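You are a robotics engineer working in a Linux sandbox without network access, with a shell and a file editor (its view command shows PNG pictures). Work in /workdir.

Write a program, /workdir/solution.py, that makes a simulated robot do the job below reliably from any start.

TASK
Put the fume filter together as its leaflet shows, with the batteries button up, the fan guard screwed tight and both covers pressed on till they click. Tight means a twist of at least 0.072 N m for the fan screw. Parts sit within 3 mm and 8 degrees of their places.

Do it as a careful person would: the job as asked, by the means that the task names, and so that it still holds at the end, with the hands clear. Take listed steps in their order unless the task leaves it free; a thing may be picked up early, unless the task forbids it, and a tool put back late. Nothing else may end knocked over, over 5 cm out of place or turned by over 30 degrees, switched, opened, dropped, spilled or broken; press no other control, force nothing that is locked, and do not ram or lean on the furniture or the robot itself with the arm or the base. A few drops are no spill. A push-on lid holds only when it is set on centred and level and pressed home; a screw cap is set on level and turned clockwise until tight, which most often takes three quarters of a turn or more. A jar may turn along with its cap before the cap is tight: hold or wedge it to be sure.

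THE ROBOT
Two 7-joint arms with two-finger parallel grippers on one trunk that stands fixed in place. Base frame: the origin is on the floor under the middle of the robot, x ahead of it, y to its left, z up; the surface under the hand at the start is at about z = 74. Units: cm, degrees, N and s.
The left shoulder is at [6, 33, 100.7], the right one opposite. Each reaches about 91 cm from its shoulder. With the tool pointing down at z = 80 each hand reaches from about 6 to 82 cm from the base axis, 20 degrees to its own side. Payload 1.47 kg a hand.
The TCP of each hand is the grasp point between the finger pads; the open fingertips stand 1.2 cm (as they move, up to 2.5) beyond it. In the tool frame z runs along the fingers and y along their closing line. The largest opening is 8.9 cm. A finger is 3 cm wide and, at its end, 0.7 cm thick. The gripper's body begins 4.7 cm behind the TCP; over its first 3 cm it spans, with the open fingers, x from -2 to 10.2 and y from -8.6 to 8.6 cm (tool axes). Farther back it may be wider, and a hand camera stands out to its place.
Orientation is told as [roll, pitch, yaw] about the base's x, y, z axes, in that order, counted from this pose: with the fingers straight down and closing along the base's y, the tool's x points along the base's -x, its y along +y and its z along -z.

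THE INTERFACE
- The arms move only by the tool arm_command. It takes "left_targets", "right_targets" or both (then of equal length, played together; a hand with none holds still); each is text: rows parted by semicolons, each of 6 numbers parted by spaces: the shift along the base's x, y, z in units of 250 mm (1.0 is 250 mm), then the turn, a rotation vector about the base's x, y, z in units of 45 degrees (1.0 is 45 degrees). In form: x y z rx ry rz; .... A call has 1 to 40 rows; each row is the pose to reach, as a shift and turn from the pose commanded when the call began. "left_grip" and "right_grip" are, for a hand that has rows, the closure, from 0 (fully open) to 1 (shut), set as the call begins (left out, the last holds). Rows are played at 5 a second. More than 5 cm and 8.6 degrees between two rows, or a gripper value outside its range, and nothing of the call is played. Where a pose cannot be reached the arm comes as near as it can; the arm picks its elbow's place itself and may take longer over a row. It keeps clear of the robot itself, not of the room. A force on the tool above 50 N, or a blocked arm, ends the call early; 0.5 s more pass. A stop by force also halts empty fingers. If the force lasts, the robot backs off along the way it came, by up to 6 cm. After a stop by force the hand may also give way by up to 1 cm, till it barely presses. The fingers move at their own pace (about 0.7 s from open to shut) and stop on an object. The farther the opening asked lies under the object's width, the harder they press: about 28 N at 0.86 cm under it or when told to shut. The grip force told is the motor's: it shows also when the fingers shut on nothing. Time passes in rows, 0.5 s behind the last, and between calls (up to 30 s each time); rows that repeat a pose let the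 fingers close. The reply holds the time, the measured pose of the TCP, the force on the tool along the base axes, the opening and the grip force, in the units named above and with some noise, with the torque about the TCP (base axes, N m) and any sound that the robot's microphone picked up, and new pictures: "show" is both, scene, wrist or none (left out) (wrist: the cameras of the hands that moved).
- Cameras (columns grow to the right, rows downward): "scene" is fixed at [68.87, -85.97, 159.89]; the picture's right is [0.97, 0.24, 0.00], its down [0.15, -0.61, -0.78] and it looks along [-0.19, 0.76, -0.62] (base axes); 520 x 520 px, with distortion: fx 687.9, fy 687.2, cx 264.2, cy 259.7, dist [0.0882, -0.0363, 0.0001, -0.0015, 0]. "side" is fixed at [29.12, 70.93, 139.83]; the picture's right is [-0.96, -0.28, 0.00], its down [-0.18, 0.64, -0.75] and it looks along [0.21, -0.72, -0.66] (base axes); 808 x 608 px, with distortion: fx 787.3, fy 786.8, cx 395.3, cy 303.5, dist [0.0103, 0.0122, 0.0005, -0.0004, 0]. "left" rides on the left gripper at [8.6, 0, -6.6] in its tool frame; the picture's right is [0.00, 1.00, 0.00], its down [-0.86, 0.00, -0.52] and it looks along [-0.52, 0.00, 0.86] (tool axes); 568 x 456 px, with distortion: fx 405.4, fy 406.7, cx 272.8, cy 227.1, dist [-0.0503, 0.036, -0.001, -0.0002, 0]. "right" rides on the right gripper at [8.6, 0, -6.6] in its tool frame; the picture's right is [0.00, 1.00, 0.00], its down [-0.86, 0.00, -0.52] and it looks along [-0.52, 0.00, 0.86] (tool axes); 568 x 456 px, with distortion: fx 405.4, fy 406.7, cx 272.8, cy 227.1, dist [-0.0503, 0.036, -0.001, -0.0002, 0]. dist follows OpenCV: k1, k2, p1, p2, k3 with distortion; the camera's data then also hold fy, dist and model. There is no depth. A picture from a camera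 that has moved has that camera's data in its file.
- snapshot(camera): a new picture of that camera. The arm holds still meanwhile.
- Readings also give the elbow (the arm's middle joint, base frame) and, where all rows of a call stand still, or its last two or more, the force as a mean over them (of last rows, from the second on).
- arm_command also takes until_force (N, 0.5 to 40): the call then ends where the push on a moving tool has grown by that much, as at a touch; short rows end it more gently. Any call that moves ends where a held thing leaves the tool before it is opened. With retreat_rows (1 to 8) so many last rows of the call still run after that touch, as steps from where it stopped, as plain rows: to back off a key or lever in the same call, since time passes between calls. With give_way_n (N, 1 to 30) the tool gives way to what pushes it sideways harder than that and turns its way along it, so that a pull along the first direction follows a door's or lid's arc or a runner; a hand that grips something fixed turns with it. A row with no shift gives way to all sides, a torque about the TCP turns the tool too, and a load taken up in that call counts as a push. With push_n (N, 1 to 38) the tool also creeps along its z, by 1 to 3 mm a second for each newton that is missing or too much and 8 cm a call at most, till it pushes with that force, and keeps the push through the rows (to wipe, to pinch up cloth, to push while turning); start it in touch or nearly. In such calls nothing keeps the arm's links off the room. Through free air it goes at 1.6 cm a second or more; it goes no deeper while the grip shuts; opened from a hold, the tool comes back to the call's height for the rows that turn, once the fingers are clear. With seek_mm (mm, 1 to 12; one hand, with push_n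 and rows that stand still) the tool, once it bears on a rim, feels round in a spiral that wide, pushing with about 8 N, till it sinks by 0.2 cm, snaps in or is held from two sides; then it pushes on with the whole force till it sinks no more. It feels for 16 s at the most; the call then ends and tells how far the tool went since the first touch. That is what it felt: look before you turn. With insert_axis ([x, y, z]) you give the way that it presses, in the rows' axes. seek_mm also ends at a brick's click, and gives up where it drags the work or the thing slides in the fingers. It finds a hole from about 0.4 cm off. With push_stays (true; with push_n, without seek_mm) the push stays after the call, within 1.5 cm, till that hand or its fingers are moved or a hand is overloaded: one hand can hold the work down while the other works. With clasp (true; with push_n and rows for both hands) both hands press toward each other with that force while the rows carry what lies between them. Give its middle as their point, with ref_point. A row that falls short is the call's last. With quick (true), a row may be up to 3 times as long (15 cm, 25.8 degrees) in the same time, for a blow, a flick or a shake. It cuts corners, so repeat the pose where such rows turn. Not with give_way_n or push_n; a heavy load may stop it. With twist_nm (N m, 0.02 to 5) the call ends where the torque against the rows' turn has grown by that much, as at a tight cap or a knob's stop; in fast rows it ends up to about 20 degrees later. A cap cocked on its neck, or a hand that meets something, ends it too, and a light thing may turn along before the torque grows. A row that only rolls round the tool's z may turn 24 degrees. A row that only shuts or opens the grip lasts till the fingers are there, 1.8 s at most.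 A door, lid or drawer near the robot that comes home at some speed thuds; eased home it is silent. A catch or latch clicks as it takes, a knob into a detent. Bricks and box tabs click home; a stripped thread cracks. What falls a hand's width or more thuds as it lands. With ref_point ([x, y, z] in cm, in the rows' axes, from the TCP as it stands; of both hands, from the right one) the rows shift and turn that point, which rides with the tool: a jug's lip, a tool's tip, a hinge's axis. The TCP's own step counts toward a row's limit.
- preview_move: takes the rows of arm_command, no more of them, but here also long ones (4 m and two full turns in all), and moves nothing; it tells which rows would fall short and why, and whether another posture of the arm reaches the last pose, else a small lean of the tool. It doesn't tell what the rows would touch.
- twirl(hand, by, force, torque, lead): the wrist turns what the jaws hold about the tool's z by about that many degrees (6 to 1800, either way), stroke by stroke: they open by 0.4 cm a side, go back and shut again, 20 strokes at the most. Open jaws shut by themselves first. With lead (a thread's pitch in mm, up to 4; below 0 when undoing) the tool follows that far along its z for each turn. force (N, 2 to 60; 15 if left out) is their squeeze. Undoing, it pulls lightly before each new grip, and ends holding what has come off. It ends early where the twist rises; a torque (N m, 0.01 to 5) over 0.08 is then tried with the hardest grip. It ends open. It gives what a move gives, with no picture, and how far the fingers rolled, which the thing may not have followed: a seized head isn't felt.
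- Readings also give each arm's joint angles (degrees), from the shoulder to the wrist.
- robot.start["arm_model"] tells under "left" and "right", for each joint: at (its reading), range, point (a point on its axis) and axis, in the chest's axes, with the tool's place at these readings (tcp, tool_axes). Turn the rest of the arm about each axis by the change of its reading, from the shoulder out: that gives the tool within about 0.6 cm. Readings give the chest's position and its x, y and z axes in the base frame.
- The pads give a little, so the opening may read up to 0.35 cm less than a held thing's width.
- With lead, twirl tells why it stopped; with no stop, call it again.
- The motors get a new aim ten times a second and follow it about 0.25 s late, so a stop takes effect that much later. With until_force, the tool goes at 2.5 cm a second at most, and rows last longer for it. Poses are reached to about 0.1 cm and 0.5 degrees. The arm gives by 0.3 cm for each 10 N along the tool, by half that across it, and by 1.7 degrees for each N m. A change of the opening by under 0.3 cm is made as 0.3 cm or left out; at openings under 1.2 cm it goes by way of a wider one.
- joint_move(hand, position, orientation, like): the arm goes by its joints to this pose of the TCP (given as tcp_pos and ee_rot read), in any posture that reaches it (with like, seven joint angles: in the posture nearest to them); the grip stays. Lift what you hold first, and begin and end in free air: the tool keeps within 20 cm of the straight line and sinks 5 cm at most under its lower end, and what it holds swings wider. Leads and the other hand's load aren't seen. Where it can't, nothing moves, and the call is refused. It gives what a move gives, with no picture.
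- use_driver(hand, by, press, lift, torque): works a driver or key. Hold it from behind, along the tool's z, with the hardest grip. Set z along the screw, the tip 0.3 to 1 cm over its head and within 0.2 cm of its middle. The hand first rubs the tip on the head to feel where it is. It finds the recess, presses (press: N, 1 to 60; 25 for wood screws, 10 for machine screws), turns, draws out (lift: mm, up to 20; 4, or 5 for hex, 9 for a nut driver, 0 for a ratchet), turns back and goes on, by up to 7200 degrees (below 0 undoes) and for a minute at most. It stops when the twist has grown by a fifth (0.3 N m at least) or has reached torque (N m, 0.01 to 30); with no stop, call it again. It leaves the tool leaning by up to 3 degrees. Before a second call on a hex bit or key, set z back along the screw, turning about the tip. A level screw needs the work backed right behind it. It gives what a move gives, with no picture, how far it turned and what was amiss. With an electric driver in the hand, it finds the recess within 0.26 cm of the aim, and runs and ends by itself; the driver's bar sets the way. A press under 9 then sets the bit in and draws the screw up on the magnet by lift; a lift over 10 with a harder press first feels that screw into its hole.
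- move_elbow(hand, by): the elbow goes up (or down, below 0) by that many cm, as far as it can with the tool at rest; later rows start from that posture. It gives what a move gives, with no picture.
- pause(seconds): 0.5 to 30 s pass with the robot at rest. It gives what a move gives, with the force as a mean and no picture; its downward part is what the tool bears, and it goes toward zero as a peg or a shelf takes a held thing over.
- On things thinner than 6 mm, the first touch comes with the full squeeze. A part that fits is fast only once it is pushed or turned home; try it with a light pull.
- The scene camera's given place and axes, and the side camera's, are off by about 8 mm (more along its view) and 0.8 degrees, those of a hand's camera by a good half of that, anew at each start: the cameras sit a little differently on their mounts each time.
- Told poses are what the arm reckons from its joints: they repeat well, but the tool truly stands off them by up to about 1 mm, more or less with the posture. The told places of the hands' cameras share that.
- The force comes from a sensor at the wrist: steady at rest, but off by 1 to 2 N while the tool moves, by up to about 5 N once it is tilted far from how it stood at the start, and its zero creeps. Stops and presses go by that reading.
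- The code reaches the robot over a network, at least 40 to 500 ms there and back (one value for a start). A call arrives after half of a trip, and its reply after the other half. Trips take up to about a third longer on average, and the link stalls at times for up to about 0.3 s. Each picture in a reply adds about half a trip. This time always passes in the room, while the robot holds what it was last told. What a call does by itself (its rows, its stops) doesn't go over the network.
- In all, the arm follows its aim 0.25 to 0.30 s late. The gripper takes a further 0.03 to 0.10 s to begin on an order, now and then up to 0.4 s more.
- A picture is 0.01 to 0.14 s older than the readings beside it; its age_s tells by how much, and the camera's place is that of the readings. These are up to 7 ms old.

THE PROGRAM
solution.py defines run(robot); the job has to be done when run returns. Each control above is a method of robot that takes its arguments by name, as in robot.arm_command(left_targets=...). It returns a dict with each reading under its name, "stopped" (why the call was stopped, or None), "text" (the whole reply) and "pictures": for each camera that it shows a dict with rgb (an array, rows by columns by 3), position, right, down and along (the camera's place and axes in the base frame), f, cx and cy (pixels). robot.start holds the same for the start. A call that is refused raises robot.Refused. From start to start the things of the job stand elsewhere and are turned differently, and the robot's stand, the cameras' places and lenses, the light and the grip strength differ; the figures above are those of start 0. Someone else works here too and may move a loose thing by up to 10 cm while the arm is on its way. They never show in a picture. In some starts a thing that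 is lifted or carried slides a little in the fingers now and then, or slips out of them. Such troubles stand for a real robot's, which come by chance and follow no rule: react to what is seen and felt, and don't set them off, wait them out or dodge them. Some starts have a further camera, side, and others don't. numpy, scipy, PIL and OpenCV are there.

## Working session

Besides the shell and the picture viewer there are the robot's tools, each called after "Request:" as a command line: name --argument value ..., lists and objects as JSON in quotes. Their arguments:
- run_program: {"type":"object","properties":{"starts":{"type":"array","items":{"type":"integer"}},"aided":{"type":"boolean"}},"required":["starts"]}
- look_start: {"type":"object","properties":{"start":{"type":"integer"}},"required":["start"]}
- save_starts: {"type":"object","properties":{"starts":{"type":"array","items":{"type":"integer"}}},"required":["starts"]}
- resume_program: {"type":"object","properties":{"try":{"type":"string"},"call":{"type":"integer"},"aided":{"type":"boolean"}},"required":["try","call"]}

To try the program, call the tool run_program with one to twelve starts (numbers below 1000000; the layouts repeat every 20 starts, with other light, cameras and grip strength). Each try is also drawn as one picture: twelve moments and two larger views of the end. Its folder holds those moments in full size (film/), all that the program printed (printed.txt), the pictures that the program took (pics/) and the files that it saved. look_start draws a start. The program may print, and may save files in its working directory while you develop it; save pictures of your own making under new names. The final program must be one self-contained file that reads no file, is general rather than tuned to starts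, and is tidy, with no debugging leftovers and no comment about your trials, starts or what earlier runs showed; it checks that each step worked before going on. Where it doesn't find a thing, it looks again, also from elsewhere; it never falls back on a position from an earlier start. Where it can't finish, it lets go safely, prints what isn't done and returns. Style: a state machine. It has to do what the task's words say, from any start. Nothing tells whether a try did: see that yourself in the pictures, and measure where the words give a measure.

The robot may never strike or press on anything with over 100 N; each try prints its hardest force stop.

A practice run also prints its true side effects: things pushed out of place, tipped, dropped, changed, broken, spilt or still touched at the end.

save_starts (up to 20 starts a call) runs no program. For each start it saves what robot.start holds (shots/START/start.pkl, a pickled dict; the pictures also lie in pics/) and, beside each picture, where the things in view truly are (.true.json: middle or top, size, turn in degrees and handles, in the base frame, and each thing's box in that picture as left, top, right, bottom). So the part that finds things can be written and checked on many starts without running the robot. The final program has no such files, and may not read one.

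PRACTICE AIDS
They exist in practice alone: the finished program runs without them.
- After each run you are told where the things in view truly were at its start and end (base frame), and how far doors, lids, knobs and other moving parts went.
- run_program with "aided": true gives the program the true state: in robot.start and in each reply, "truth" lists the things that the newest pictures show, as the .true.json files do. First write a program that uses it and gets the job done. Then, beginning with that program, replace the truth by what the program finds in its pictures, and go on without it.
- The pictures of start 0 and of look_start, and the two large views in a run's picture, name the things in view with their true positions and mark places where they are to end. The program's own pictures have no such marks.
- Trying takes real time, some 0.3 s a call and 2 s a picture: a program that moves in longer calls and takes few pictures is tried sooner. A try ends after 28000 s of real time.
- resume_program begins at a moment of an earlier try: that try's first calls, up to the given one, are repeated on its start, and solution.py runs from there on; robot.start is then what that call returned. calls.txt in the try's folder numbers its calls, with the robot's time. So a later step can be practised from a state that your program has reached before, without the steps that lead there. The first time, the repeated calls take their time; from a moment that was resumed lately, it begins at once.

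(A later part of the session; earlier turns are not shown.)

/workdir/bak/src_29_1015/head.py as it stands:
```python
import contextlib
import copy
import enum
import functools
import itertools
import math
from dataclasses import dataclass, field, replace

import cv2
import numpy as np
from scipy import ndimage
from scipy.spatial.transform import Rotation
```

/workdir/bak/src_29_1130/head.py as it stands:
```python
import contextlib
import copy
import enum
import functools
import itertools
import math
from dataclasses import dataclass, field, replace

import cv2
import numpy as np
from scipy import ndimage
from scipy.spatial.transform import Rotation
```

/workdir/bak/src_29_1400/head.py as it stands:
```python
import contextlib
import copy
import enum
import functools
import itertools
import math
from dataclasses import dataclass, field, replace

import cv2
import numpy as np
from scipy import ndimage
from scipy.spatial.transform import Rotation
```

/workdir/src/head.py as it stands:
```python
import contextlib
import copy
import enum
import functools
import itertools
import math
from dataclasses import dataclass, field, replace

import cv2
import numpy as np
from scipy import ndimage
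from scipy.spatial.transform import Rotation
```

Request:
run_program --starts '[43,46,49,52,56,57,58,51]' --aided true

```text
start 43: the program ran to its end; ended at 1248 s after 584 calls; force stops 0; side effects: none; picture: runs/046_start43/film.png
truly, at the start (base frame, cm): green battery middle [44.0, -7.0, 77.5], turned -85.0 degrees; green battery middle [64.3, -1.0, 77.5], turned -99.0 degrees; yellow dust filter middle [50.5, 24.0, 77.5], turned -90.0 degrees; carbon cartridge middle [64.3, 15.4, 77.5], turned 136.0 degrees; carbon cartridge middle [63.9, 4.2, 77.5], turned 143.0 degrees; filter fan middle [44.8, 0.3, 75.6], turned 147.0 degrees; fan guard middle [59.1, -30.4, 75.3], turned 14.0 degrees; fan screw middle [66.1, -21.8, 75.2], turned 0.0 degrees; fan screw middle [57.6, 9.6, 75.2], turned 39.0 degrees; green battery cover middle [60.5, 25.0, 76.1], turned -90.0 degrees; blue cartridge cover middle [35.2, 19.2, 76.1], turned -143.0 degrees; stubby screwdriver middle [47.0, -28.6, 79.7], turned 95.0 degrees; fume filter housing middle [56.5, -2.5, 76.9], turned -90.0 degrees; fume filter parts board middle [51.0, -2.5, 75.9], turned -90.0 degrees; folded teal t-shirt middle [52.6, 49.1, 76.9], turned -89.0 degrees; folded teal t-shirt middle [54.3, 49.6, 74.9], turned -91.0 degrees
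truly, at the end (base frame, cm): green battery middle [57.6, 5.1, 77.9], turned -91.0 degrees; green battery middle [55.2, 5.0, 77.9], turned 170.0 degrees; yellow dust filter middle [56.4, 2.0, 77.9], turned -89.0 degrees; carbon cartridge middle [56.4, 0.1, 77.9], turned 90.0 degrees; carbon cartridge middle [56.4, -2.1, 77.9], turned 91.0 degrees; filter fan middle [56.4, -7.9, 79.2], turned 90.0 degrees; fan guard middle [56.3, -7.8, 79.8], turned 90.0 degrees; fan screw middle [59.1, -7.9, 79.4], turned 106.0 degrees; fan screw middle [53.7, -7.9, 79.4], turned 151.0 degrees; green battery cover middle [56.4, 5.0, 79.7], turned -91.0 degrees; blue cartridge cover middle [56.4, -0.3, 79.7], turned 90.0 degrees; stubby screwdriver middle [46.9, -28.4, 79.7], turned 96.0 degrees; folded teal t-shirt middle [52.6, 49.1, 76.9], turned -89.0 degrees; folded teal t-shirt middle [54.3, 49.6, 74.9], turned -91.0 degrees
take, screw: the fingers missed the part
The fume filter is put together.

start 46: the program ran to its end; ended at 1035 s after 537 calls; force stops 0; side effects: none; picture: runs/046_start46/film.png
truly, at the start (base frame, cm): green battery middle [44.4, 22.9, 77.5], turned -177.0 degrees; green battery middle [70.9, -5.1, 77.5], turned -30.0 degrees; yellow dust filter middle [55.5, 29.0, 77.5], turned -90.0 degrees; carbon cartridge middle [45.7, 4.0, 77.5], turned 179.0 degrees; carbon cartridge middle [71.7, 12.4, 77.5], turned 123.0 degrees; filter fan middle [43.8, -6.1, 75.6], turned -76.0 degrees; fan guard middle [71.9, -25.3, 75.3], turned -103.0 degrees; fan screw middle [53.1, 2.2, 75.2], turned -164.0 degrees; fan screw middle [39.9, 4.7, 75.1], turned 127.0 degrees; green battery cover middle [71.1, 20.0, 76.1], turned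 -174.0 degrees; blue cartridge cover middle [44.7, 12.8, 76.1], turned -38.0 degrees; stubby screwdriver middle [52.0, -23.6, 79.7], turned 95.0 degrees; folded teal t-shirt middle [57.6, 54.1, 76.9], turned -89.0 degrees; fume filter parts board middle [56.0, 2.5, 75.9], turned -90.0 degrees; folded teal t-shirt middle [59.3, 54.6, 74.9], turned -91.0 degrees; fume filter housing middle [61.5, 2.5, 76.9], turned -90.0 degrees
truly, at the end (base frame, cm): green battery middle [62.8, 10.0, 77.9], turned -166.0 degrees; green battery middle [60.3, 10.0, 77.9], turned 45.0 degrees; yellow dust filter middle [61.6, 7.0, 77.9], turned -90.0 degrees; carbon cartridge middle [61.5, 2.9, 77.9], turned 90.0 degrees; carbon cartridge middle [61.5, 5.1, 77.9], turned 90.0 degrees; filter fan middle [61.6, -2.9, 79.2], turned -89.0 degrees; fan guard middle [61.5, -2.8, 79.8], turned -89.0 degrees; fan screw middle [58.9, -2.9, 79.4], turned -27.0 degrees; fan screw middle [64.3, -2.9, 79.4], turned -11.0 degrees; green battery cover middle [61.5, 10.0, 79.7], turned -90.0 degrees; blue cartridge cover middle [61.6, 4.7, 79.7], turned -90.0 degrees; folded teal t-shirt middle [57.6, 54.1, 76.9], turned -89.0 degrees; folded teal t-shirt middle [59.3, 54.6, 74.9], turned -91.0 degrees; stubby screwdriver middle [52.0, -23.7, 79.7], turned 97.0 degrees
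fit, fan: the part has left the fingers
The fume filter is put together.

start 49: the program ran to its end; ended at 2203 s after 922 calls; force stops 0; side effects: none; picture: runs/046_start49/film.png
truly, at the start (base frame, cm): green battery middle [41.9, 9.8, 77.5], turned -111.0 degrees; green battery middle [61.6, 27.0, 77.5], turned 136.0 degrees; yellow dust filter middle [45.5, 34.0, 77.5], turned -90.0 degrees; carbon cartridge middle [43.9, 27.1, 77.5], turned 38.0 degrees; carbon cartridge middle [33.8, 28.6, 77.5], turned 153.0 degrees; filter fan middle [32.2, -7.2, 75.6], turned 0.0 degrees; fan guard middle [54.0, -24.7, 75.3], turned -168.0 degrees; fan screw middle [46.5, -7.9, 75.2], turned -39.0 degrees; fan screw middle [34.3, -0.6, 75.2], turned 130.0 degrees; green battery cover middle [32.3, 36.2, 76.1], turned 55.0 degrees; blue cartridge cover middle [31.2, 12.7, 76.1], turned 150.0 degrees; stubby screwdriver middle [42.0, -18.7, 79.7], turned 95.0 degrees; fume filter housing middle [51.5, 7.5, 76.9], turned -90.0 degrees; fume filter parts board middle [46.0, 7.5, 75.9], turned -90.0 degrees; fume filter leaflet middle [76.4, 2.4, 87.3], turned -89.0 degrees
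truly, at the end (base frame, cm): green battery middle [52.8, 14.9, 77.9], turned -125.0 degrees; green battery middle [50.4, 14.9, 77.9], turned -131.0 degrees; yellow dust filter middle [51.6, 11.8, 77.9], turned -90.0 degrees; carbon cartridge middle [51.6, 9.9, 77.9], turned 90.0 degrees; carbon cartridge middle [51.6, 7.7, 77.9], turned 90.0 degrees; filter fan middle [51.5, 1.9, 79.2], turned -90.0 degrees; fan guard middle [51.5, 1.9, 79.8], turned -90.0 degrees; fan screw middle [54.3, 1.9, 79.4], turned 112.0 degrees; fan screw middle [48.9, 2.0, 79.4], turned 87.0 degrees; green battery cover middle [51.6, 14.8, 79.7], turned 90.0 degrees; blue cartridge cover middle [51.6, 9.5, 79.7], turned 89.0 degrees; folded teal t-shirt middle [47.6, 59.1, 76.9], turned -89.0 degrees; stubby screwdriver middle [42.1, -18.6, 79.7], turned 93.0 degrees
fit, screw: the part is not seen in the fingers
The fume filter is put together.

start 52: the program ran to its end; ended at 1023 s after 522 calls; force stops 0; side effects: none; picture: runs/046_start52/film.png
truly, at the start (base frame, cm): green battery middle [45.9, 11.2, 77.5], turned 175.0 degrees; green battery middle [31.0, 8.1, 77.5], turned 109.0 degrees; yellow dust filter middle [45.5, 24.0, 77.5], turned -90.0 degrees; carbon cartridge middle [38.3, -8.8, 77.5], turned -176.0 degrees; carbon cartridge middle [41.7, 15.4, 77.5], turned 21.0 degrees; filter fan middle [59.7, -17.3, 75.6], turned -105.0 degrees; fan guard middle [60.5, -32.2, 75.3], turned 172.0 degrees; fan screw middle [63.1, -11.4, 74.8], turned -12.0 degrees; fan screw middle [31.5, -8.3, 75.2], turned -179.0 degrees; green battery cover middle [56.0, 19.6, 76.1], turned 30.0 degrees; blue cartridge cover middle [30.1, -2.0,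 76.1], turned -124.0 degrees; stubby screwdriver middle [42.0, -28.7, 79.7], turned 95.0 degrees; fume filter housing middle [51.5, -2.5, 76.9], turned -90.0 degrees; fume filter parts board middle [46.0, -2.5, 75.9], turned -90.0 degrees; fume filter leaflet middle [75.0, -2.5, 87.3], turned -90.0 degrees; folded teal t-shirt middle [47.6, 49.1, 76.9], turned -89.0 degrees
truly, at the end (base frame, cm): green battery middle [50.1, 4.9, 77.9], turned -126.0 degrees; green battery middle [52.6, 4.9, 77.9], turned 101.0 degrees; yellow dust filter middle [51.3, 1.9, 77.9], turned -90.0 degrees; carbon cartridge middle [51.3, -2.2, 77.9], turned -90.0 degrees; carbon cartridge middle [51.3, 0.0, 77.9], turned 90.0 degrees; filter fan middle [51.3, -8.0, 79.2], turned -90.0 degrees; fan guard middle [51.3, -8.0, 79.8], turned 91.0 degrees; fan screw middle [54.1, -8.0, 79.4], turned 135.0 degrees; fan screw middle [48.7, -8.0, 79.4], turned 132.0 degrees; green battery cover middle [51.4, 4.9, 79.7], turned 90.0 degrees; blue cartridge cover middle [51.4, -0.4, 79.7], turned -90.0 degrees; folded teal t-shirt middle [47.6, 49.1, 76.9], turned -89.0 degrees; stubby screwdriver middle [41.8, -28.5, 79.7], turned 109.0 degrees; folded teal t-shirt middle [49.3, 49.6, 74.9], turned -91.0 degrees
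The fume filter is put together.

start 56: the program ran to its end; ended at 1309 s after 615 calls; force stops 0; side effects: none; picture: runs/046_start56/film.png
truly, at the start (base frame, cm): green battery middle [60.0, 2.4, 76.3], turned 19.0 degrees; green battery middle [54.9, 14.8, 77.5], turned 153.0 degrees; yellow dust filter middle [40.5, 24.0, 77.5], turned -90.0 degrees; carbon cartridge middle [54.2, -7.5, 77.5], turned 129.0 degrees; carbon cartridge middle [30.1, 13.2, 77.5], turned -1.0 degrees; filter fan middle [52.0, -18.2, 75.6], turned -26.0 degrees; fan guard middle [57.7, -31.8, 75.2], turned 28.0 degrees; fan screw middle [39.5, 15.5, 75.2], turned -178.0 degrees; fan screw middle [30.8, -4.2, 75.2], turned -89.0 degrees; green battery cover middle [59.3, 26.2, 75.6], turned 7.0 degrees; blue cartridge cover middle [31.1, -10.9, 76.1], turned 54.0 degrees; stubby screwdriver middle [37.0, -28.7, 79.7], turned 95.0 degrees; fume filter housing middle [46.5, -2.5, 76.9], turned -90.0 degrees; fume filter parts board middle [41.0, -2.5, 75.9], turned -90.0 degrees; fume filter leaflet middle [70.6, -3.7, 87.3], turned -88.0 degrees; folded teal t-shirt middle [42.6, 49.1, 76.9], turned -89.0 degrees
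truly, at the end (base frame, cm): green battery middle [45.4, 4.9, 77.9], turned 46.0 degrees; green battery middle [47.7, 4.8, 77.9], turned 160.0 degrees; yellow dust filter middle [46.6, 1.8, 77.9], turned -90.0 degrees; carbon cartridge middle [46.5, -2.3, 77.9], turned -90.0 degrees; carbon cartridge middle [46.6, -0.1, 77.9], turned -90.0 degrees; filter fan middle [46.5, -8.1, 79.2], turned -90.0 degrees; fan guard middle [46.5, -8.1, 79.8], turned 90.0 degrees; fan screw middle [49.2, -8.1, 79.4], turned 10.0 degrees; fan screw middle [43.8, -8.1, 79.4], turned 92.0 degrees; green battery cover middle [46.6, 4.8, 79.7], turned 90.0 degrees; blue cartridge cover middle [46.5, -0.5, 79.7], turned -90.0 degrees; folded teal t-shirt middle [42.6, 49.1, 76.9], turned -89.0 degrees; stubby screwdriver middle [37.1, -28.6, 79.7], turned 103.0 degrees; folded teal t-shirt middle [44.3, 49.6, 74.9], turned -91.0 degrees
fit, battery: the part has left the fingers
The fume filter is put together.

start 57: the program ran to its end; ended at 1203 s after 553 calls; force stops 0; side effects: none; picture: runs/046_start57/film.png
truly, at the start (base frame, cm): green battery middle [31.0, 25.1, 77.5], turned -122.0 degrees; green battery middle [49.3, 15.0, 77.5], turned -31.0 degrees; yellow dust filter middle [45.5, 29.0, 77.5], turned -90.0 degrees; carbon cartridge middle [32.6, -7.2, 77.5], turned 16.0 degrees; carbon cartridge middle [30.4, -0.9, 77.5], turned 47.0 degrees; filter fan middle [41.4, -3.8, 75.6], turned -113.0 degrees; fan guard middle [55.3, -31.6, 75.1], turned 96.0 degrees; fan screw middle [60.2, -3.8, 75.2], turned 5.0 degrees; fan screw middle [37.3, 5.8, 75.2], turned -70.0 degrees; green battery cover middle [60.8, 25.6, 76.1], turned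 -169.0 degrees; blue cartridge cover middle [36.6, 14.9, 76.1], turned 46.0 degrees; stubby screwdriver middle [42.0, -23.7, 79.7], turned 95.0 degrees; fume filter housing middle [51.5, 2.5, 76.9], turned -90.0 degrees; fume filter parts board middle [46.0, 2.5, 75.9], turned -90.0 degrees; fume filter leaflet middle [76.2, 1.9, 87.3], turned -88.0 degrees; folded teal t-shirt middle [47.6, 54.1, 76.9], turned -89.0 degrees
truly, at the end (base frame, cm): green battery middle [52.8, 10.0, 77.9], turned -119.0 degrees; green battery middle [50.4, 10.0, 77.9], turned 60.0 degrees; yellow dust filter middle [51.6, 7.0, 77.9], turned -90.0 degrees; carbon cartridge middle [51.6, 2.9, 77.9], turned 90.0 degrees; carbon cartridge middle [51.6, 5.1, 77.9], turned -90.0 degrees; filter fan middle [51.5, -2.9, 79.2], turned -90.0 degrees; fan guard middle [51.5, -2.9, 79.8], turned -90.0 degrees; fan screw middle [48.9, -2.9, 79.4], turned -37.0 degrees; fan screw middle [54.3, -2.9, 79.4], turned 47.0 degrees; green battery cover middle [51.6, 10.0, 79.7], turned 90.0 degrees; blue cartridge cover middle [51.6, 4.7, 79.7], turned 90.0 degrees; folded teal t-shirt middle [47.6, 54.1, 76.9], turned -89.0 degrees; folded teal t-shirt middle [49.3, 54.6, 74.9], turned -91.0 degrees; stubby screwdriver middle [42.2, -23.8, 79.7], turned 103.0 degrees
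The fume filter is put together.

start 58: the program ran to its end; ended at 1201 s after 580 calls; force stops 0; side effects: none; picture: runs/046_start58/film.png
truly, at the start (base frame, cm): green battery middle [66.9, 29.1, 77.5], turned 73.0 degrees; green battery middle [54.9, 10.8, 77.5], turned -140.0 degrees; yellow dust filter middle [55.5, 29.0, 77.5], turned -90.0 degrees; carbon cartridge middle [76.0, 28.0, 74.8], turned 160.0 degrees; carbon cartridge middle [44.2, -3.0, 77.5], turned -11.0 degrees; filter fan middle [50.0, -7.7, 75.6], turned 13.0 degrees; fan guard middle [70.2, -27.7, 75.3], turned 117.0 degrees; fan screw middle [45.3, 8.7, 75.2], turned 111.0 degrees; fan screw middle [45.0, -17.7, 75.2], turned 101.0 degrees; green battery cover middle [51.3, 6.1, 76.1], turned -83.0 degrees; blue cartridge cover middle [48.0, 19.2, 76.1], turned -95.0 degrees; stubby screwdriver middle [52.0, -23.7, 79.7], turned 95.0 degrees; fume filter parts board middle [56.0, 2.5, 75.9], turned -90.0 degrees; fume filter housing middle [61.5, 2.5, 76.9], turned -90.0 degrees
truly, at the end (base frame, cm): green battery middle [62.7, 9.9, 77.9], turned 71.0 degrees; green battery middle [60.3, 9.9, 77.9], turned 26.0 degrees; yellow dust filter middle [61.5, 6.9, 77.9], turned -90.0 degrees; carbon cartridge middle [61.5, 2.8, 77.9], turned -90.0 degrees; carbon cartridge middle [61.5, 5.0, 77.9], turned -90.0 degrees; filter fan middle [61.5, -2.9, 79.2], turned -89.0 degrees; fan guard middle [61.4, -2.9, 79.8], turned 92.0 degrees; fan screw middle [58.8, -2.9, 79.4], turned 60.0 degrees; fan screw middle [64.2, -2.9, 79.4], turned 21.0 degrees; green battery cover middle [61.5, 10.0, 79.7], turned -90.0 degrees; blue cartridge cover middle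 [61.5, 4.7, 79.7], turned -90.0 degrees; folded teal t-shirt middle [57.7, 54.1, 76.9], turned -89.0 degrees; stubby screwdriver middle [51.8, -23.8, 79.7], turned 95.0 degrees; folded teal t-shirt middle [59.4, 54.6, 74.9], turned -91.0 degrees
fit, screw: the arm finds no way
The fume filter is put together.

start 51: the program ran to its end; ended at 1143 s after 617 calls; force stops 0; side effects: none; picture: runs/046_start51/film.png
truly, at the start (base frame, cm): green battery middle [48.6, 16.1, 77.5], turned -5.0 degrees; green battery middle [51.5, 20.3, 77.5], turned 160.0 degrees; yellow dust filter middle [60.5, 34.0, 77.5], turned -90.0 degrees; carbon cartridge middle [69.2, 34.9, 77.5], turned 156.0 degrees; carbon cartridge middle [56.1, 13.9, 77.5], turned 121.0 degrees; filter fan middle [69.3, -12.1, 75.6], turned 91.0 degrees; fan guard middle [73.9, -24.4, 75.3], turned 164.0 degrees; fan screw middle [53.4, 25.6, 75.2], turned 126.0 degrees; fan screw middle [68.3, -7.3, 75.2], turned 3.0 degrees; green battery cover middle [51.4, 33.3, 76.1], turned 45.0 degrees; blue cartridge cover middle [56.9, 5.4, 76.1], turned 85.0 degrees; stubby screwdriver middle [57.0, -18.7, 79.7], turned 95.0 degrees; fume filter parts board middle [61.0, 7.5, 75.9], turned -90.0 degrees; fume filter housing middle [66.5, 7.5, 76.9], turned -90.0 degrees
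truly, at the end (base frame, cm): green battery middle [65.4, 14.9, 77.9], turned 112.0 degrees; green battery middle [67.7, 14.9, 77.9], turned 169.0 degrees; yellow dust filter middle [66.6, 11.9, 77.9], turned 90.0 degrees; carbon cartridge middle [66.5, 7.8, 77.9], turned 90.0 degrees; carbon cartridge middle [66.6, 10.0, 77.9], turned 90.0 degrees; filter fan middle [66.6, 2.0, 79.2], turned 90.0 degrees; fan guard middle [66.6, 2.0, 79.8], turned 90.0 degrees; fan screw middle [69.3, 2.0, 79.4], turned 98.0 degrees; fan screw middle [63.9, 2.1, 79.4], turned 120.0 degrees; green battery cover middle [66.6, 14.9, 79.7], turned 90.0 degrees; blue cartridge cover middle [66.6, 9.6, 79.7], turned 90.0 degrees
take, screw: the fingers missed the part
The fume filter is put together.
```

```bash
cd /workdir; cp -r src bak/src_29_1400; ls runs | tail -9; cd tmp; for s in 43 46 49 52 56 57 58 51; do echo "--- $s"; grep -E "^(TROUBLE|plan|peck|sought|== (SURVEY|REVIEW|PRESS))" ../runs/046_start$s/log.txt | sed -E 's/np.float64//g; s/ +/ /g; s/(carbon|yellow|fan|blue|green) (cartridge|filter|guard|cover)/\2/' | awk '/^plan/{printf "| %s %s %s%s ", $2,substr($3,1,1),$4,($5=="rack"?"r":""); next} /^peck/{printf "p"; next} /^sought/{gsub(/[][]/," "); printf "s(%s,%s)",$2,$3; next} /^==/{printf " %s%s ",$2,$3; next} {printf " <<%s>> ", $0} END{print ""}'; done; grep -h "use_drive" ../runs/046_start*/log.txt | sed -E 's/.*(grown|\] )//' | paste -sd' '
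```

```text
045_start54
046_start43
046_start46
046_start49
046_start51
046_start52
046_start56
046_start57
046_start58
--- 43
 SURVEY@31 | battery l FIT | battery l FIT | filter l FIT | cartridge l FIT s(0.14,0.09)| cartridge r FIT s(-0.01,0.03)| fan l FIT s(0.02,0.13)| guard r FIT | screw r FITr | screw l FIT | screw r SET_DOWN | screw r FITr  <<TROUBLE the fingers missed the part>> | screw l SET_DOWN | screw l FITr | screw r FIT | screwdriver r DRIVE | cover r FIT s(0.21,-0.44)s(0.01,-0.)| cover l FIT s(-0.02,0.11)
--- 46
 SURVEY@32 | battery l FIT | battery r FIT | filter l FIT s(0.04,0.17)| cartridge l FIT | cartridge r FIT | fan r FIT  <<TROUBLE the part has left the fingers>> | fan r FIT s(0.03,-0.11)| guard r FIT | screw r FITr p| screw l FIT | screw r SET_DOWN | screw r FITr | screw l FIT | screwdriver r DRIVE | cover r FIT s(0.02,-0.11)| cover l FIT s(0.04,0.25)
--- 49
 SURVEY@32 | battery r FIT | battery l FIT s(-0.05,0.)| filter l FIT s(-0.09,0.04)| cartridge l FIT s(-0.08,-0.05)| cartridge r FIT | fan l FIT s(0.07,0.13)| guard r FIT s(-0.14,-0.11) SURVEY@333 | screw r SET_DOWN  SURVEY@515 | screw r FITr | screw l FIT  <<TROUBLE the part is not seen in the fingers>> | screw l FIT  SURVEY@690 | screw r FITr | screw l FIT | screwdriver r DRIVE | cover r FIT s(-0.01,0.11)| cover l FIT | cover l FIT  PRESS@912 
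--- 52
 SURVEY@31 | battery l FIT | battery r FIT | filter l FIT | cartridge l FIT | cartridge l FIT | fan r FIT | guard r FIT s(-0.1,0.3)| screw l FITr | screw r FIT pp| screw l SET_DOWN | screw l FITr ppp| screw r FIT | screwdriver r DRIVE | cover l FIT s(-0.01,-0.1)| cover l FIT s(-0.13,0.)
--- 56
 SURVEY@31 | battery r FIT  <<TROUBLE the part has left the fingers>> | battery r FIT | battery l SET_DOWN | battery l FIT s(-0.07,0.02)| filter r FIT | cartridge r FIT | cartridge r FIT s(-0.04,0.03)| fan l FIT s(-0.08,0.07)| guard r FIT | screw r SET_DOWN | screw r FITr | screw l FIT | screw l SET_DOWN | screw r FITr | screw l FIT | screwdriver l DRIVE p| cover l FIT | cover l FIT  PRESS@606 
--- 57
 SURVEY@32 | battery r FIT | battery r FIT s(0.18,-0.1)| filter l FIT s(-0.02,0.09)| cartridge l FIT s(-0.01,-0.01)| cartridge l FIT | fan r FIT | guard r SET_DOWN | guard l FIT s(0.15,0.18)| screw r FITr | screw l FIT | screw r SET_DOWN | screw r FITr | screw l FIT | screwdriver r DRIVE | cover r FIT s(0.01,-0.1)| cover l FIT s(0.01,0.19)
--- 58
 SURVEY@32 | battery l FIT s(0.13,0.25)| battery l FIT s(0.02,0.09)| filter l FIT | cartridge r FIT s(-0.01,-0.19)| cartridge l SET_DOWN | cartridge r FIT s(-0.07,0.24)| fan r FIT s(-0.02,-0.14)| guard r FIT | screw r FITr  <<TROUBLE the arm finds no way>> | screw r FITr | screw l FIT | screw l SET_DOWN | screw r FITr | screw l FIT | screwdriver r DRIVE | cover l FIT | cover l FIT s(0.03,0.19)
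--- 51
 SURVEY@32 | battery l FIT s(-0.17,-0.24)| battery l FIT s(0.07,0.05)| filter l FIT s(-0.,0.23)| cartridge l FIT s(0.12,0.25)| cartridge l FIT | fan r FIT | guard r FIT | screw l FITr pppp| screw l FIT | screw r SET_DOWN  <<TROUBLE the fingers missed the part>> | screw r SET_DOWN | screw r FITr | screw l FIT | screwdriver r DRIVE ppp| cover r SET_DOWN | cover l FIT s(0.15,0.09)| cover l FIT s(0.05,0.28)
 {'turned': 192.0}  {'turned': 253.0}  {'turned': 664.0}  {'turned': 164.0}  {'turned': 804.0}  {'turned': 78.0}  {'turned': 81.0}  {'turned': 256.0}  {'turned': 282.0}  {'turned': 359.0}  {'turned': 439.0}  {'turned': 141.0}  {'turned': 305.0}  {'turned': 469.0}  {'turned': 124.0}  {'turned': 259.0}  {'turned': 99.0}
```

```bash
cd /workdir/tmp; ./lg 046_start49 0 922 n | grep -E "^(== (SURV|PLAN|LOC|SET|REC|PRESS|CHECK)|plan|found screw|inspect|TROUBLE|hold (screw|green)|sight|in rack|twirl|lowered)" | awk '/== PLAN @333/{f=1} /^found screw/||/inspect screw/||f' | sed -E 's/ cpu.*//' | cut -c1-135 | head -110
```

```text
found screw [ 15.39 -5.06 -3.24 -111.5 16.67 123.9 ] 0.52
inspect screw (([ 8.31 -16.98 -3.24 21.63 82. -24.17]) (0.83))
inspect screw (([ 15.25 -5.25 -3.24 -112.06 15.75 124.52]) (0.61))
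inspect screw (([ 8.32 -16.95 -3.24 20.35 82.23 -22.75]) (0.87))
found screw [14.82 -8.48 -2.31 0. 0. 0. ] 0.35
inspect screw (([ 8.27 -17.03 -3.24 23.63 81.6 -26.39]) (0.92))
inspect screw (([ 15.28 -5.25 -3.24 -111.64 16.44 124.06]) (0.94))
inspect screw (([ 8.24 -17.08 -3.24 20.35 82.23 -22.75]) (0.81))
found screw [14.82 -8.48 -2.31 0. 0. 0. ] 0.35
inspect screw (([ 8.21 -17.16 -3.24 23.81 81.56 -26.6 ]) (1.04))
inspect screw (([ 15.46 -5. -3.24 -110.94 17.58 123.28]) (0.84))
inspect screw (([ 8.2 -17.17 -3.24 23.27 81.67 -25.99]) (0.75))
== PLAN @333 screw setbacks=0
== SURVEY @333 screw setbacks=0
in rack? [(([14.78 -8.38 -2.3 ]) (0.22)) (([18.19 -8.37 -2.3 ]) (0.27))]
found screw [ 15.34 -4.92 -3.24 -113.13 13.94 125.72] 0.85
in rack? [(([14.76 -8.35 -2.28]) (0.16)) (([18.16 -8.35 -2.28]) (0.17))]
inspect screw (([ 15.35 -4.89 -3.24 -111.89 16.03 124.34]) (0.37))
in rack? [(([14.78 -8.38 -2.3 ]) (0.22)) (([18.19 -8.37 -2.3 ]) (0.27))]
found screw [-26.54 -5.67 -3.24 -60.74 67.45 67.4 ] 0.8
in rack? []
inspect screw (([-40.14 -5.09 -3.53 0.53 48.19 -1.4 ]) (0.54))
in rack? []
inspect screw (([-33.09 -17.11 -2.96 -55.09 39.9 97.35]) (0.56))
in rack? []
inspect screw (([-27.57 -6.25 -2.14 71.95 59.92 -80.06]) (0.57))
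in rack? [(([14.78 -8.38 -2.3 ]) (0.22)) (([18.19 -8.37 -2.3 ]) (0.27))]
found screw [ 8.14 -17.14 -3.08 13.22 69.39 -18.96] 0.55
in rack? [(([14.75 -8.41 -2.3 ]) (0.2)) (([18.15 -8.41 -2.3 ]) (0.21))]
inspect screw (([ 15.13 -5.14 -3.24 -111.75 16.25 124.18]) (0.65))
in rack? [(([14.75 -8.34 -2.3 ]) (0.18)) (([18.15 -8.33 -2.3 ]) (0.18))]
inspect screw (([ 15.32 -4.88 -3.24 -112.58 14.87 125.11]) (0.55))
in rack? [(([14.78 -8.38 -2.3 ]) (0.22)) (([18.19 -8.37 -2.3 ]) (0.27))]
found screw [ 8.14 -17.14 -3.08 13.22 69.39 -18.96] 0.55
in rack? [(([14.77 -8.38 -2.3 ]) (0.16)) (([18.17 -8.38 -2.3 ]) (0.19))]
inspect screw (([ 13.17 -5.67 -1.9 39.54 16.88 -128.86]) (0.51))
in rack? [(([14.76 -8.35 -2.28]) (0.2)) (([18.16 -8.35 -2.28]) (0.17))]
inspect screw (([ 8.24 -16.97 -3.16 11.63 74.13 -15.38]) (0.59))
in rack? [(([14.79 -8.4 -2.3 ]) (0.18)) (([18.19 -8.4 -2.3 ]) (0.22))]
inspect screw (([ 13.7 -5.26 -2.66 39.84 17.31 -128.02]) (0.6))
== PLAN @440 screw setbacks=0
plan screw right SET_DOWN tilt 84 w 0.9 1.8 cost 3.39 [ 15.32 -4.88 -3.24 -112.58 14.87 125.11] [ 0. -12. -3.24 0. 84. -0. ]
sight [0.03 0.04 0. 0. 0. 0. ] 0.85
sight [-0.06 -0.14 0. -0. -0. 1.75] 0.69
== SET_DOWN @452 screw setbacks=0
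hold screw [ 2.3 -0. 2.16] [ 0.05 0.01 -0.42] [-0.05 -0. -0. ] 0.72 114
lowered [ 0.02 -0.05 0.01 -0.15 0.02 0.17]
in rack? []
inspect screw (([-15.15 -26.13 -3.48 108.39 69.79 -68.98]) (0.48))
in rack? []
inspect screw (([ -24.48 -20.66 -3.24 115.56 9.32 -128.46]) (0.17))
== LOCATE @485 screw setbacks=0.5
in rack? []
inspect screw (([ -24.43 -20.67 -3.24 116.09 8.34 -129.05]) (0.15))
in rack? []
inspect screw (([ -40.61 -18.52 -3.63 -110.49 56.01 82.36]) (0.74))
in rack? []
inspect screw (([-39.64 -26.13 -4.07 -1.57 84.04 1.61]) (0.0))
== SURVEY @515 screw setbacks=0.5
in rack? [(([14.75 -8.37 -2.31]) (0.2)) (([18.14 -8.35 -2.3 ]) (0.16))]
found screw [ 8.21 -17.07 -3.24 20.15 82.27 -22.53] 0.62
in rack? [(([14.82 -8.34 -2.3 ]) (0.28)) (([18.22 -8.33 -2.3 ]) (0.12))]
inspect screw (([ 0.14 -12. -3.24 0.03 84.04 -0.17]) (0.48))
in rack? []
inspect screw (([-15.21 -26.37 -3.6 108.54 69.65 -69.08]) (0.65))
in rack? []
inspect screw (([ -24.38 -20.62 -3.24 118.66 3.4 -131.89]) (0.19))
in rack? [(([14.75 -8.37 -2.31]) (0.2)) (([18.14 -8.35 -2.3 ]) (0.16))]
found screw [ 0.05 -11.92 -3.16 -1.55 71.64 2. ] 0.59
in rack? []
inspect screw (([ 0.07 -12.02 -3.24 -2.17 84.03 2.28]) (0.56))
in rack? [(([14.75 -8.37 -2.31]) (0.2)) (([18.14 -8.35 -2.3 ]) (0.16))]
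found screw [-39.23 -19.52 -3.44 20.83 52.61 -39.94] 0.42
in rack? []
inspect screw (([-33.24 -20.53 -4.08 63.11 65.84 -70.25]) (0.06))
in rack? [(([14.75 -8.37 -2.31]) (0.2)) (([18.14 -8.35 -2.3 ]) (0.16))]
found screw [-25.66 -20.53 -3.24 2.96 84. -3.42] 0.3
in rack? []
inspect screw (([ -24.45 -20.61 -3.24 118.66 3.4 -131.89]) (0.34))
== PLAN @606 screw setbacks=0.5
plan screw right FIT rack tilt 28 w 0.9 2.7 cost 1.09 [ 0.07 -12.02 -3.24 -2.17 84.03 2.28] [14.8 -8.5 -1.75 0. 0. 0. ]
sight [ 0.03 -0.05 0. 0. -0. -1.75] 0.88
sight [-0.05 0.08 0. -0. -0. -3. ] 0.89
hold screw [-0.7 0.04 3.12] [-2.78 -0. 1.47] [-0.02 0.04 -0.03] 0.8 104
lowered [ 0.07 -0.01 0.08 -0. 0.09 -0.11]
lowered [ 0.06 -0.02 -0.23 -0. 0.01 -0.06]
== CHECK @632 screw setbacks=0.5
in rack? [(([14.79 -8.41 -2.3 ]) (0.56)) (([18.19 -8.39 -2.3 ]) (-0.0))]
== PLAN @633 screw setbacks=1.0
plan screw left FIT tilt 0 w 0.9 2.7 cost 1.25 [ 14.79 -8.41 -2.3 0. 0. 150. ] [ 5.5 2.7 1.2 0. 0. 150. ]
sight [0.03 0.01 0. 0. 0. 0. ] 0.82
sight [ 0.02 -0.01 -0. 0. 0. 0. ] 0.75
hold screw [-0.02 -0.02 3.3 ] [0.88 0.46 0. ] [ 0. -0.02 -0. ] 0.28 104
TROUBLE the part is not seen in the fingers
== RECOVER @648 screw setbacks=2.0
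hold screw [-0.12 0. 3.3 ] [-0.2 -0.39 -0. ] [-0.09 0. -0. ] 0.44 104
lowered [-0.01 -0. 0.09 -0.05 0.14 0.31]
lowered [-0.01 0.02 -0.33 -0.05 0.14 0.31]
== CHECK @661 screw setbacks=2.0
in rack? [(([14.79 -8.36 -2.3 ]) (0.8)) (([18.19 -8.35 -2.3 ]) (0.23))]
== PLAN @662 screw setbacks=2.5
plan screw left FIT tilt 0 w 0.9 2.7 cost 1.17 [ 14.79 -8.36 -2.3 0. 0. 150. ] [ 5.5 2.7 1.2 0. 0. 150. ]
sight [0.03 0.01 0. 0. 0. 0. ] 0.8
sight [0. 0.04 0. 0. 0. 0. ] 0.69
hold screw [0.01 0.05 3.26] [-2.97 1.83 0.01] [ 0.03 0.05 -0. ] 0.67 98
lowered [ 0.04 0.05 0.16 0.39 -0.26 0.1 ]
lowered [ 0.01 0.06 0.01 0.26 -0.08 0.01]
twirl 's rolled: 537.0\nstrokes: 9' | screw [54.1 2.0 79.6] y-82 t0; screw [34.2 -0.6 75.2] y130 t83; using [51.5 7.5 76.9] y-90 t0
== CHECK @689 screw setbacks=2.5
== PLAN @690 screw setbacks=0
```

```bash
cd /workdir; ls; wc -l src/*.py solution.py; ls bak | tail -5; cat tmp/build.py
```

```text
bak
pics
runs
shots
solution.py
src
start0
tmp
   160 src/a_geometry.py
   103 src/b_robot_model.py
   368 src/c_vision.py
   251 src/d_things.py
   115 src/e_calibration.py
   460 src/f_search.py
   284 src/g_planning.py
   287 src/h_arm.py
    13 src/head.py
   572 src/i_job.py
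  2704 solution.py
  5317 total
src_29_0510
src_29_0900
src_29_1015
src_29_1130
src_29_1400
"""build.py final | dev [run call] [extra.py]"""
import glob,sys
src=''.join(open(f).read() for f in ['/workdir/src/head.py']+sorted(glob.glob('/workdir/src/[a-z]_*.py')))
args=sys.argv[2:]
if sys.argv[1]=='final':
    src=''.join(l for l in src.splitlines(True) if '#DEV' not in l)
else:
    src+=open('/workdir/tmp/dev.py').read()
    for f in [a for a in args if a.endswith('.py')]: src+=open(f).read()
    args=[a for a in args if not a.endswith('.py')]
    if args: src+=f'RESUME = ({args[0]!r}, {args[1]})\n'
open('/workdir/solution.py','w').write(src.rstrip()+'\n')
compile(src,'solution.py','exec'); print(len(src.splitlines()),'lines')
```

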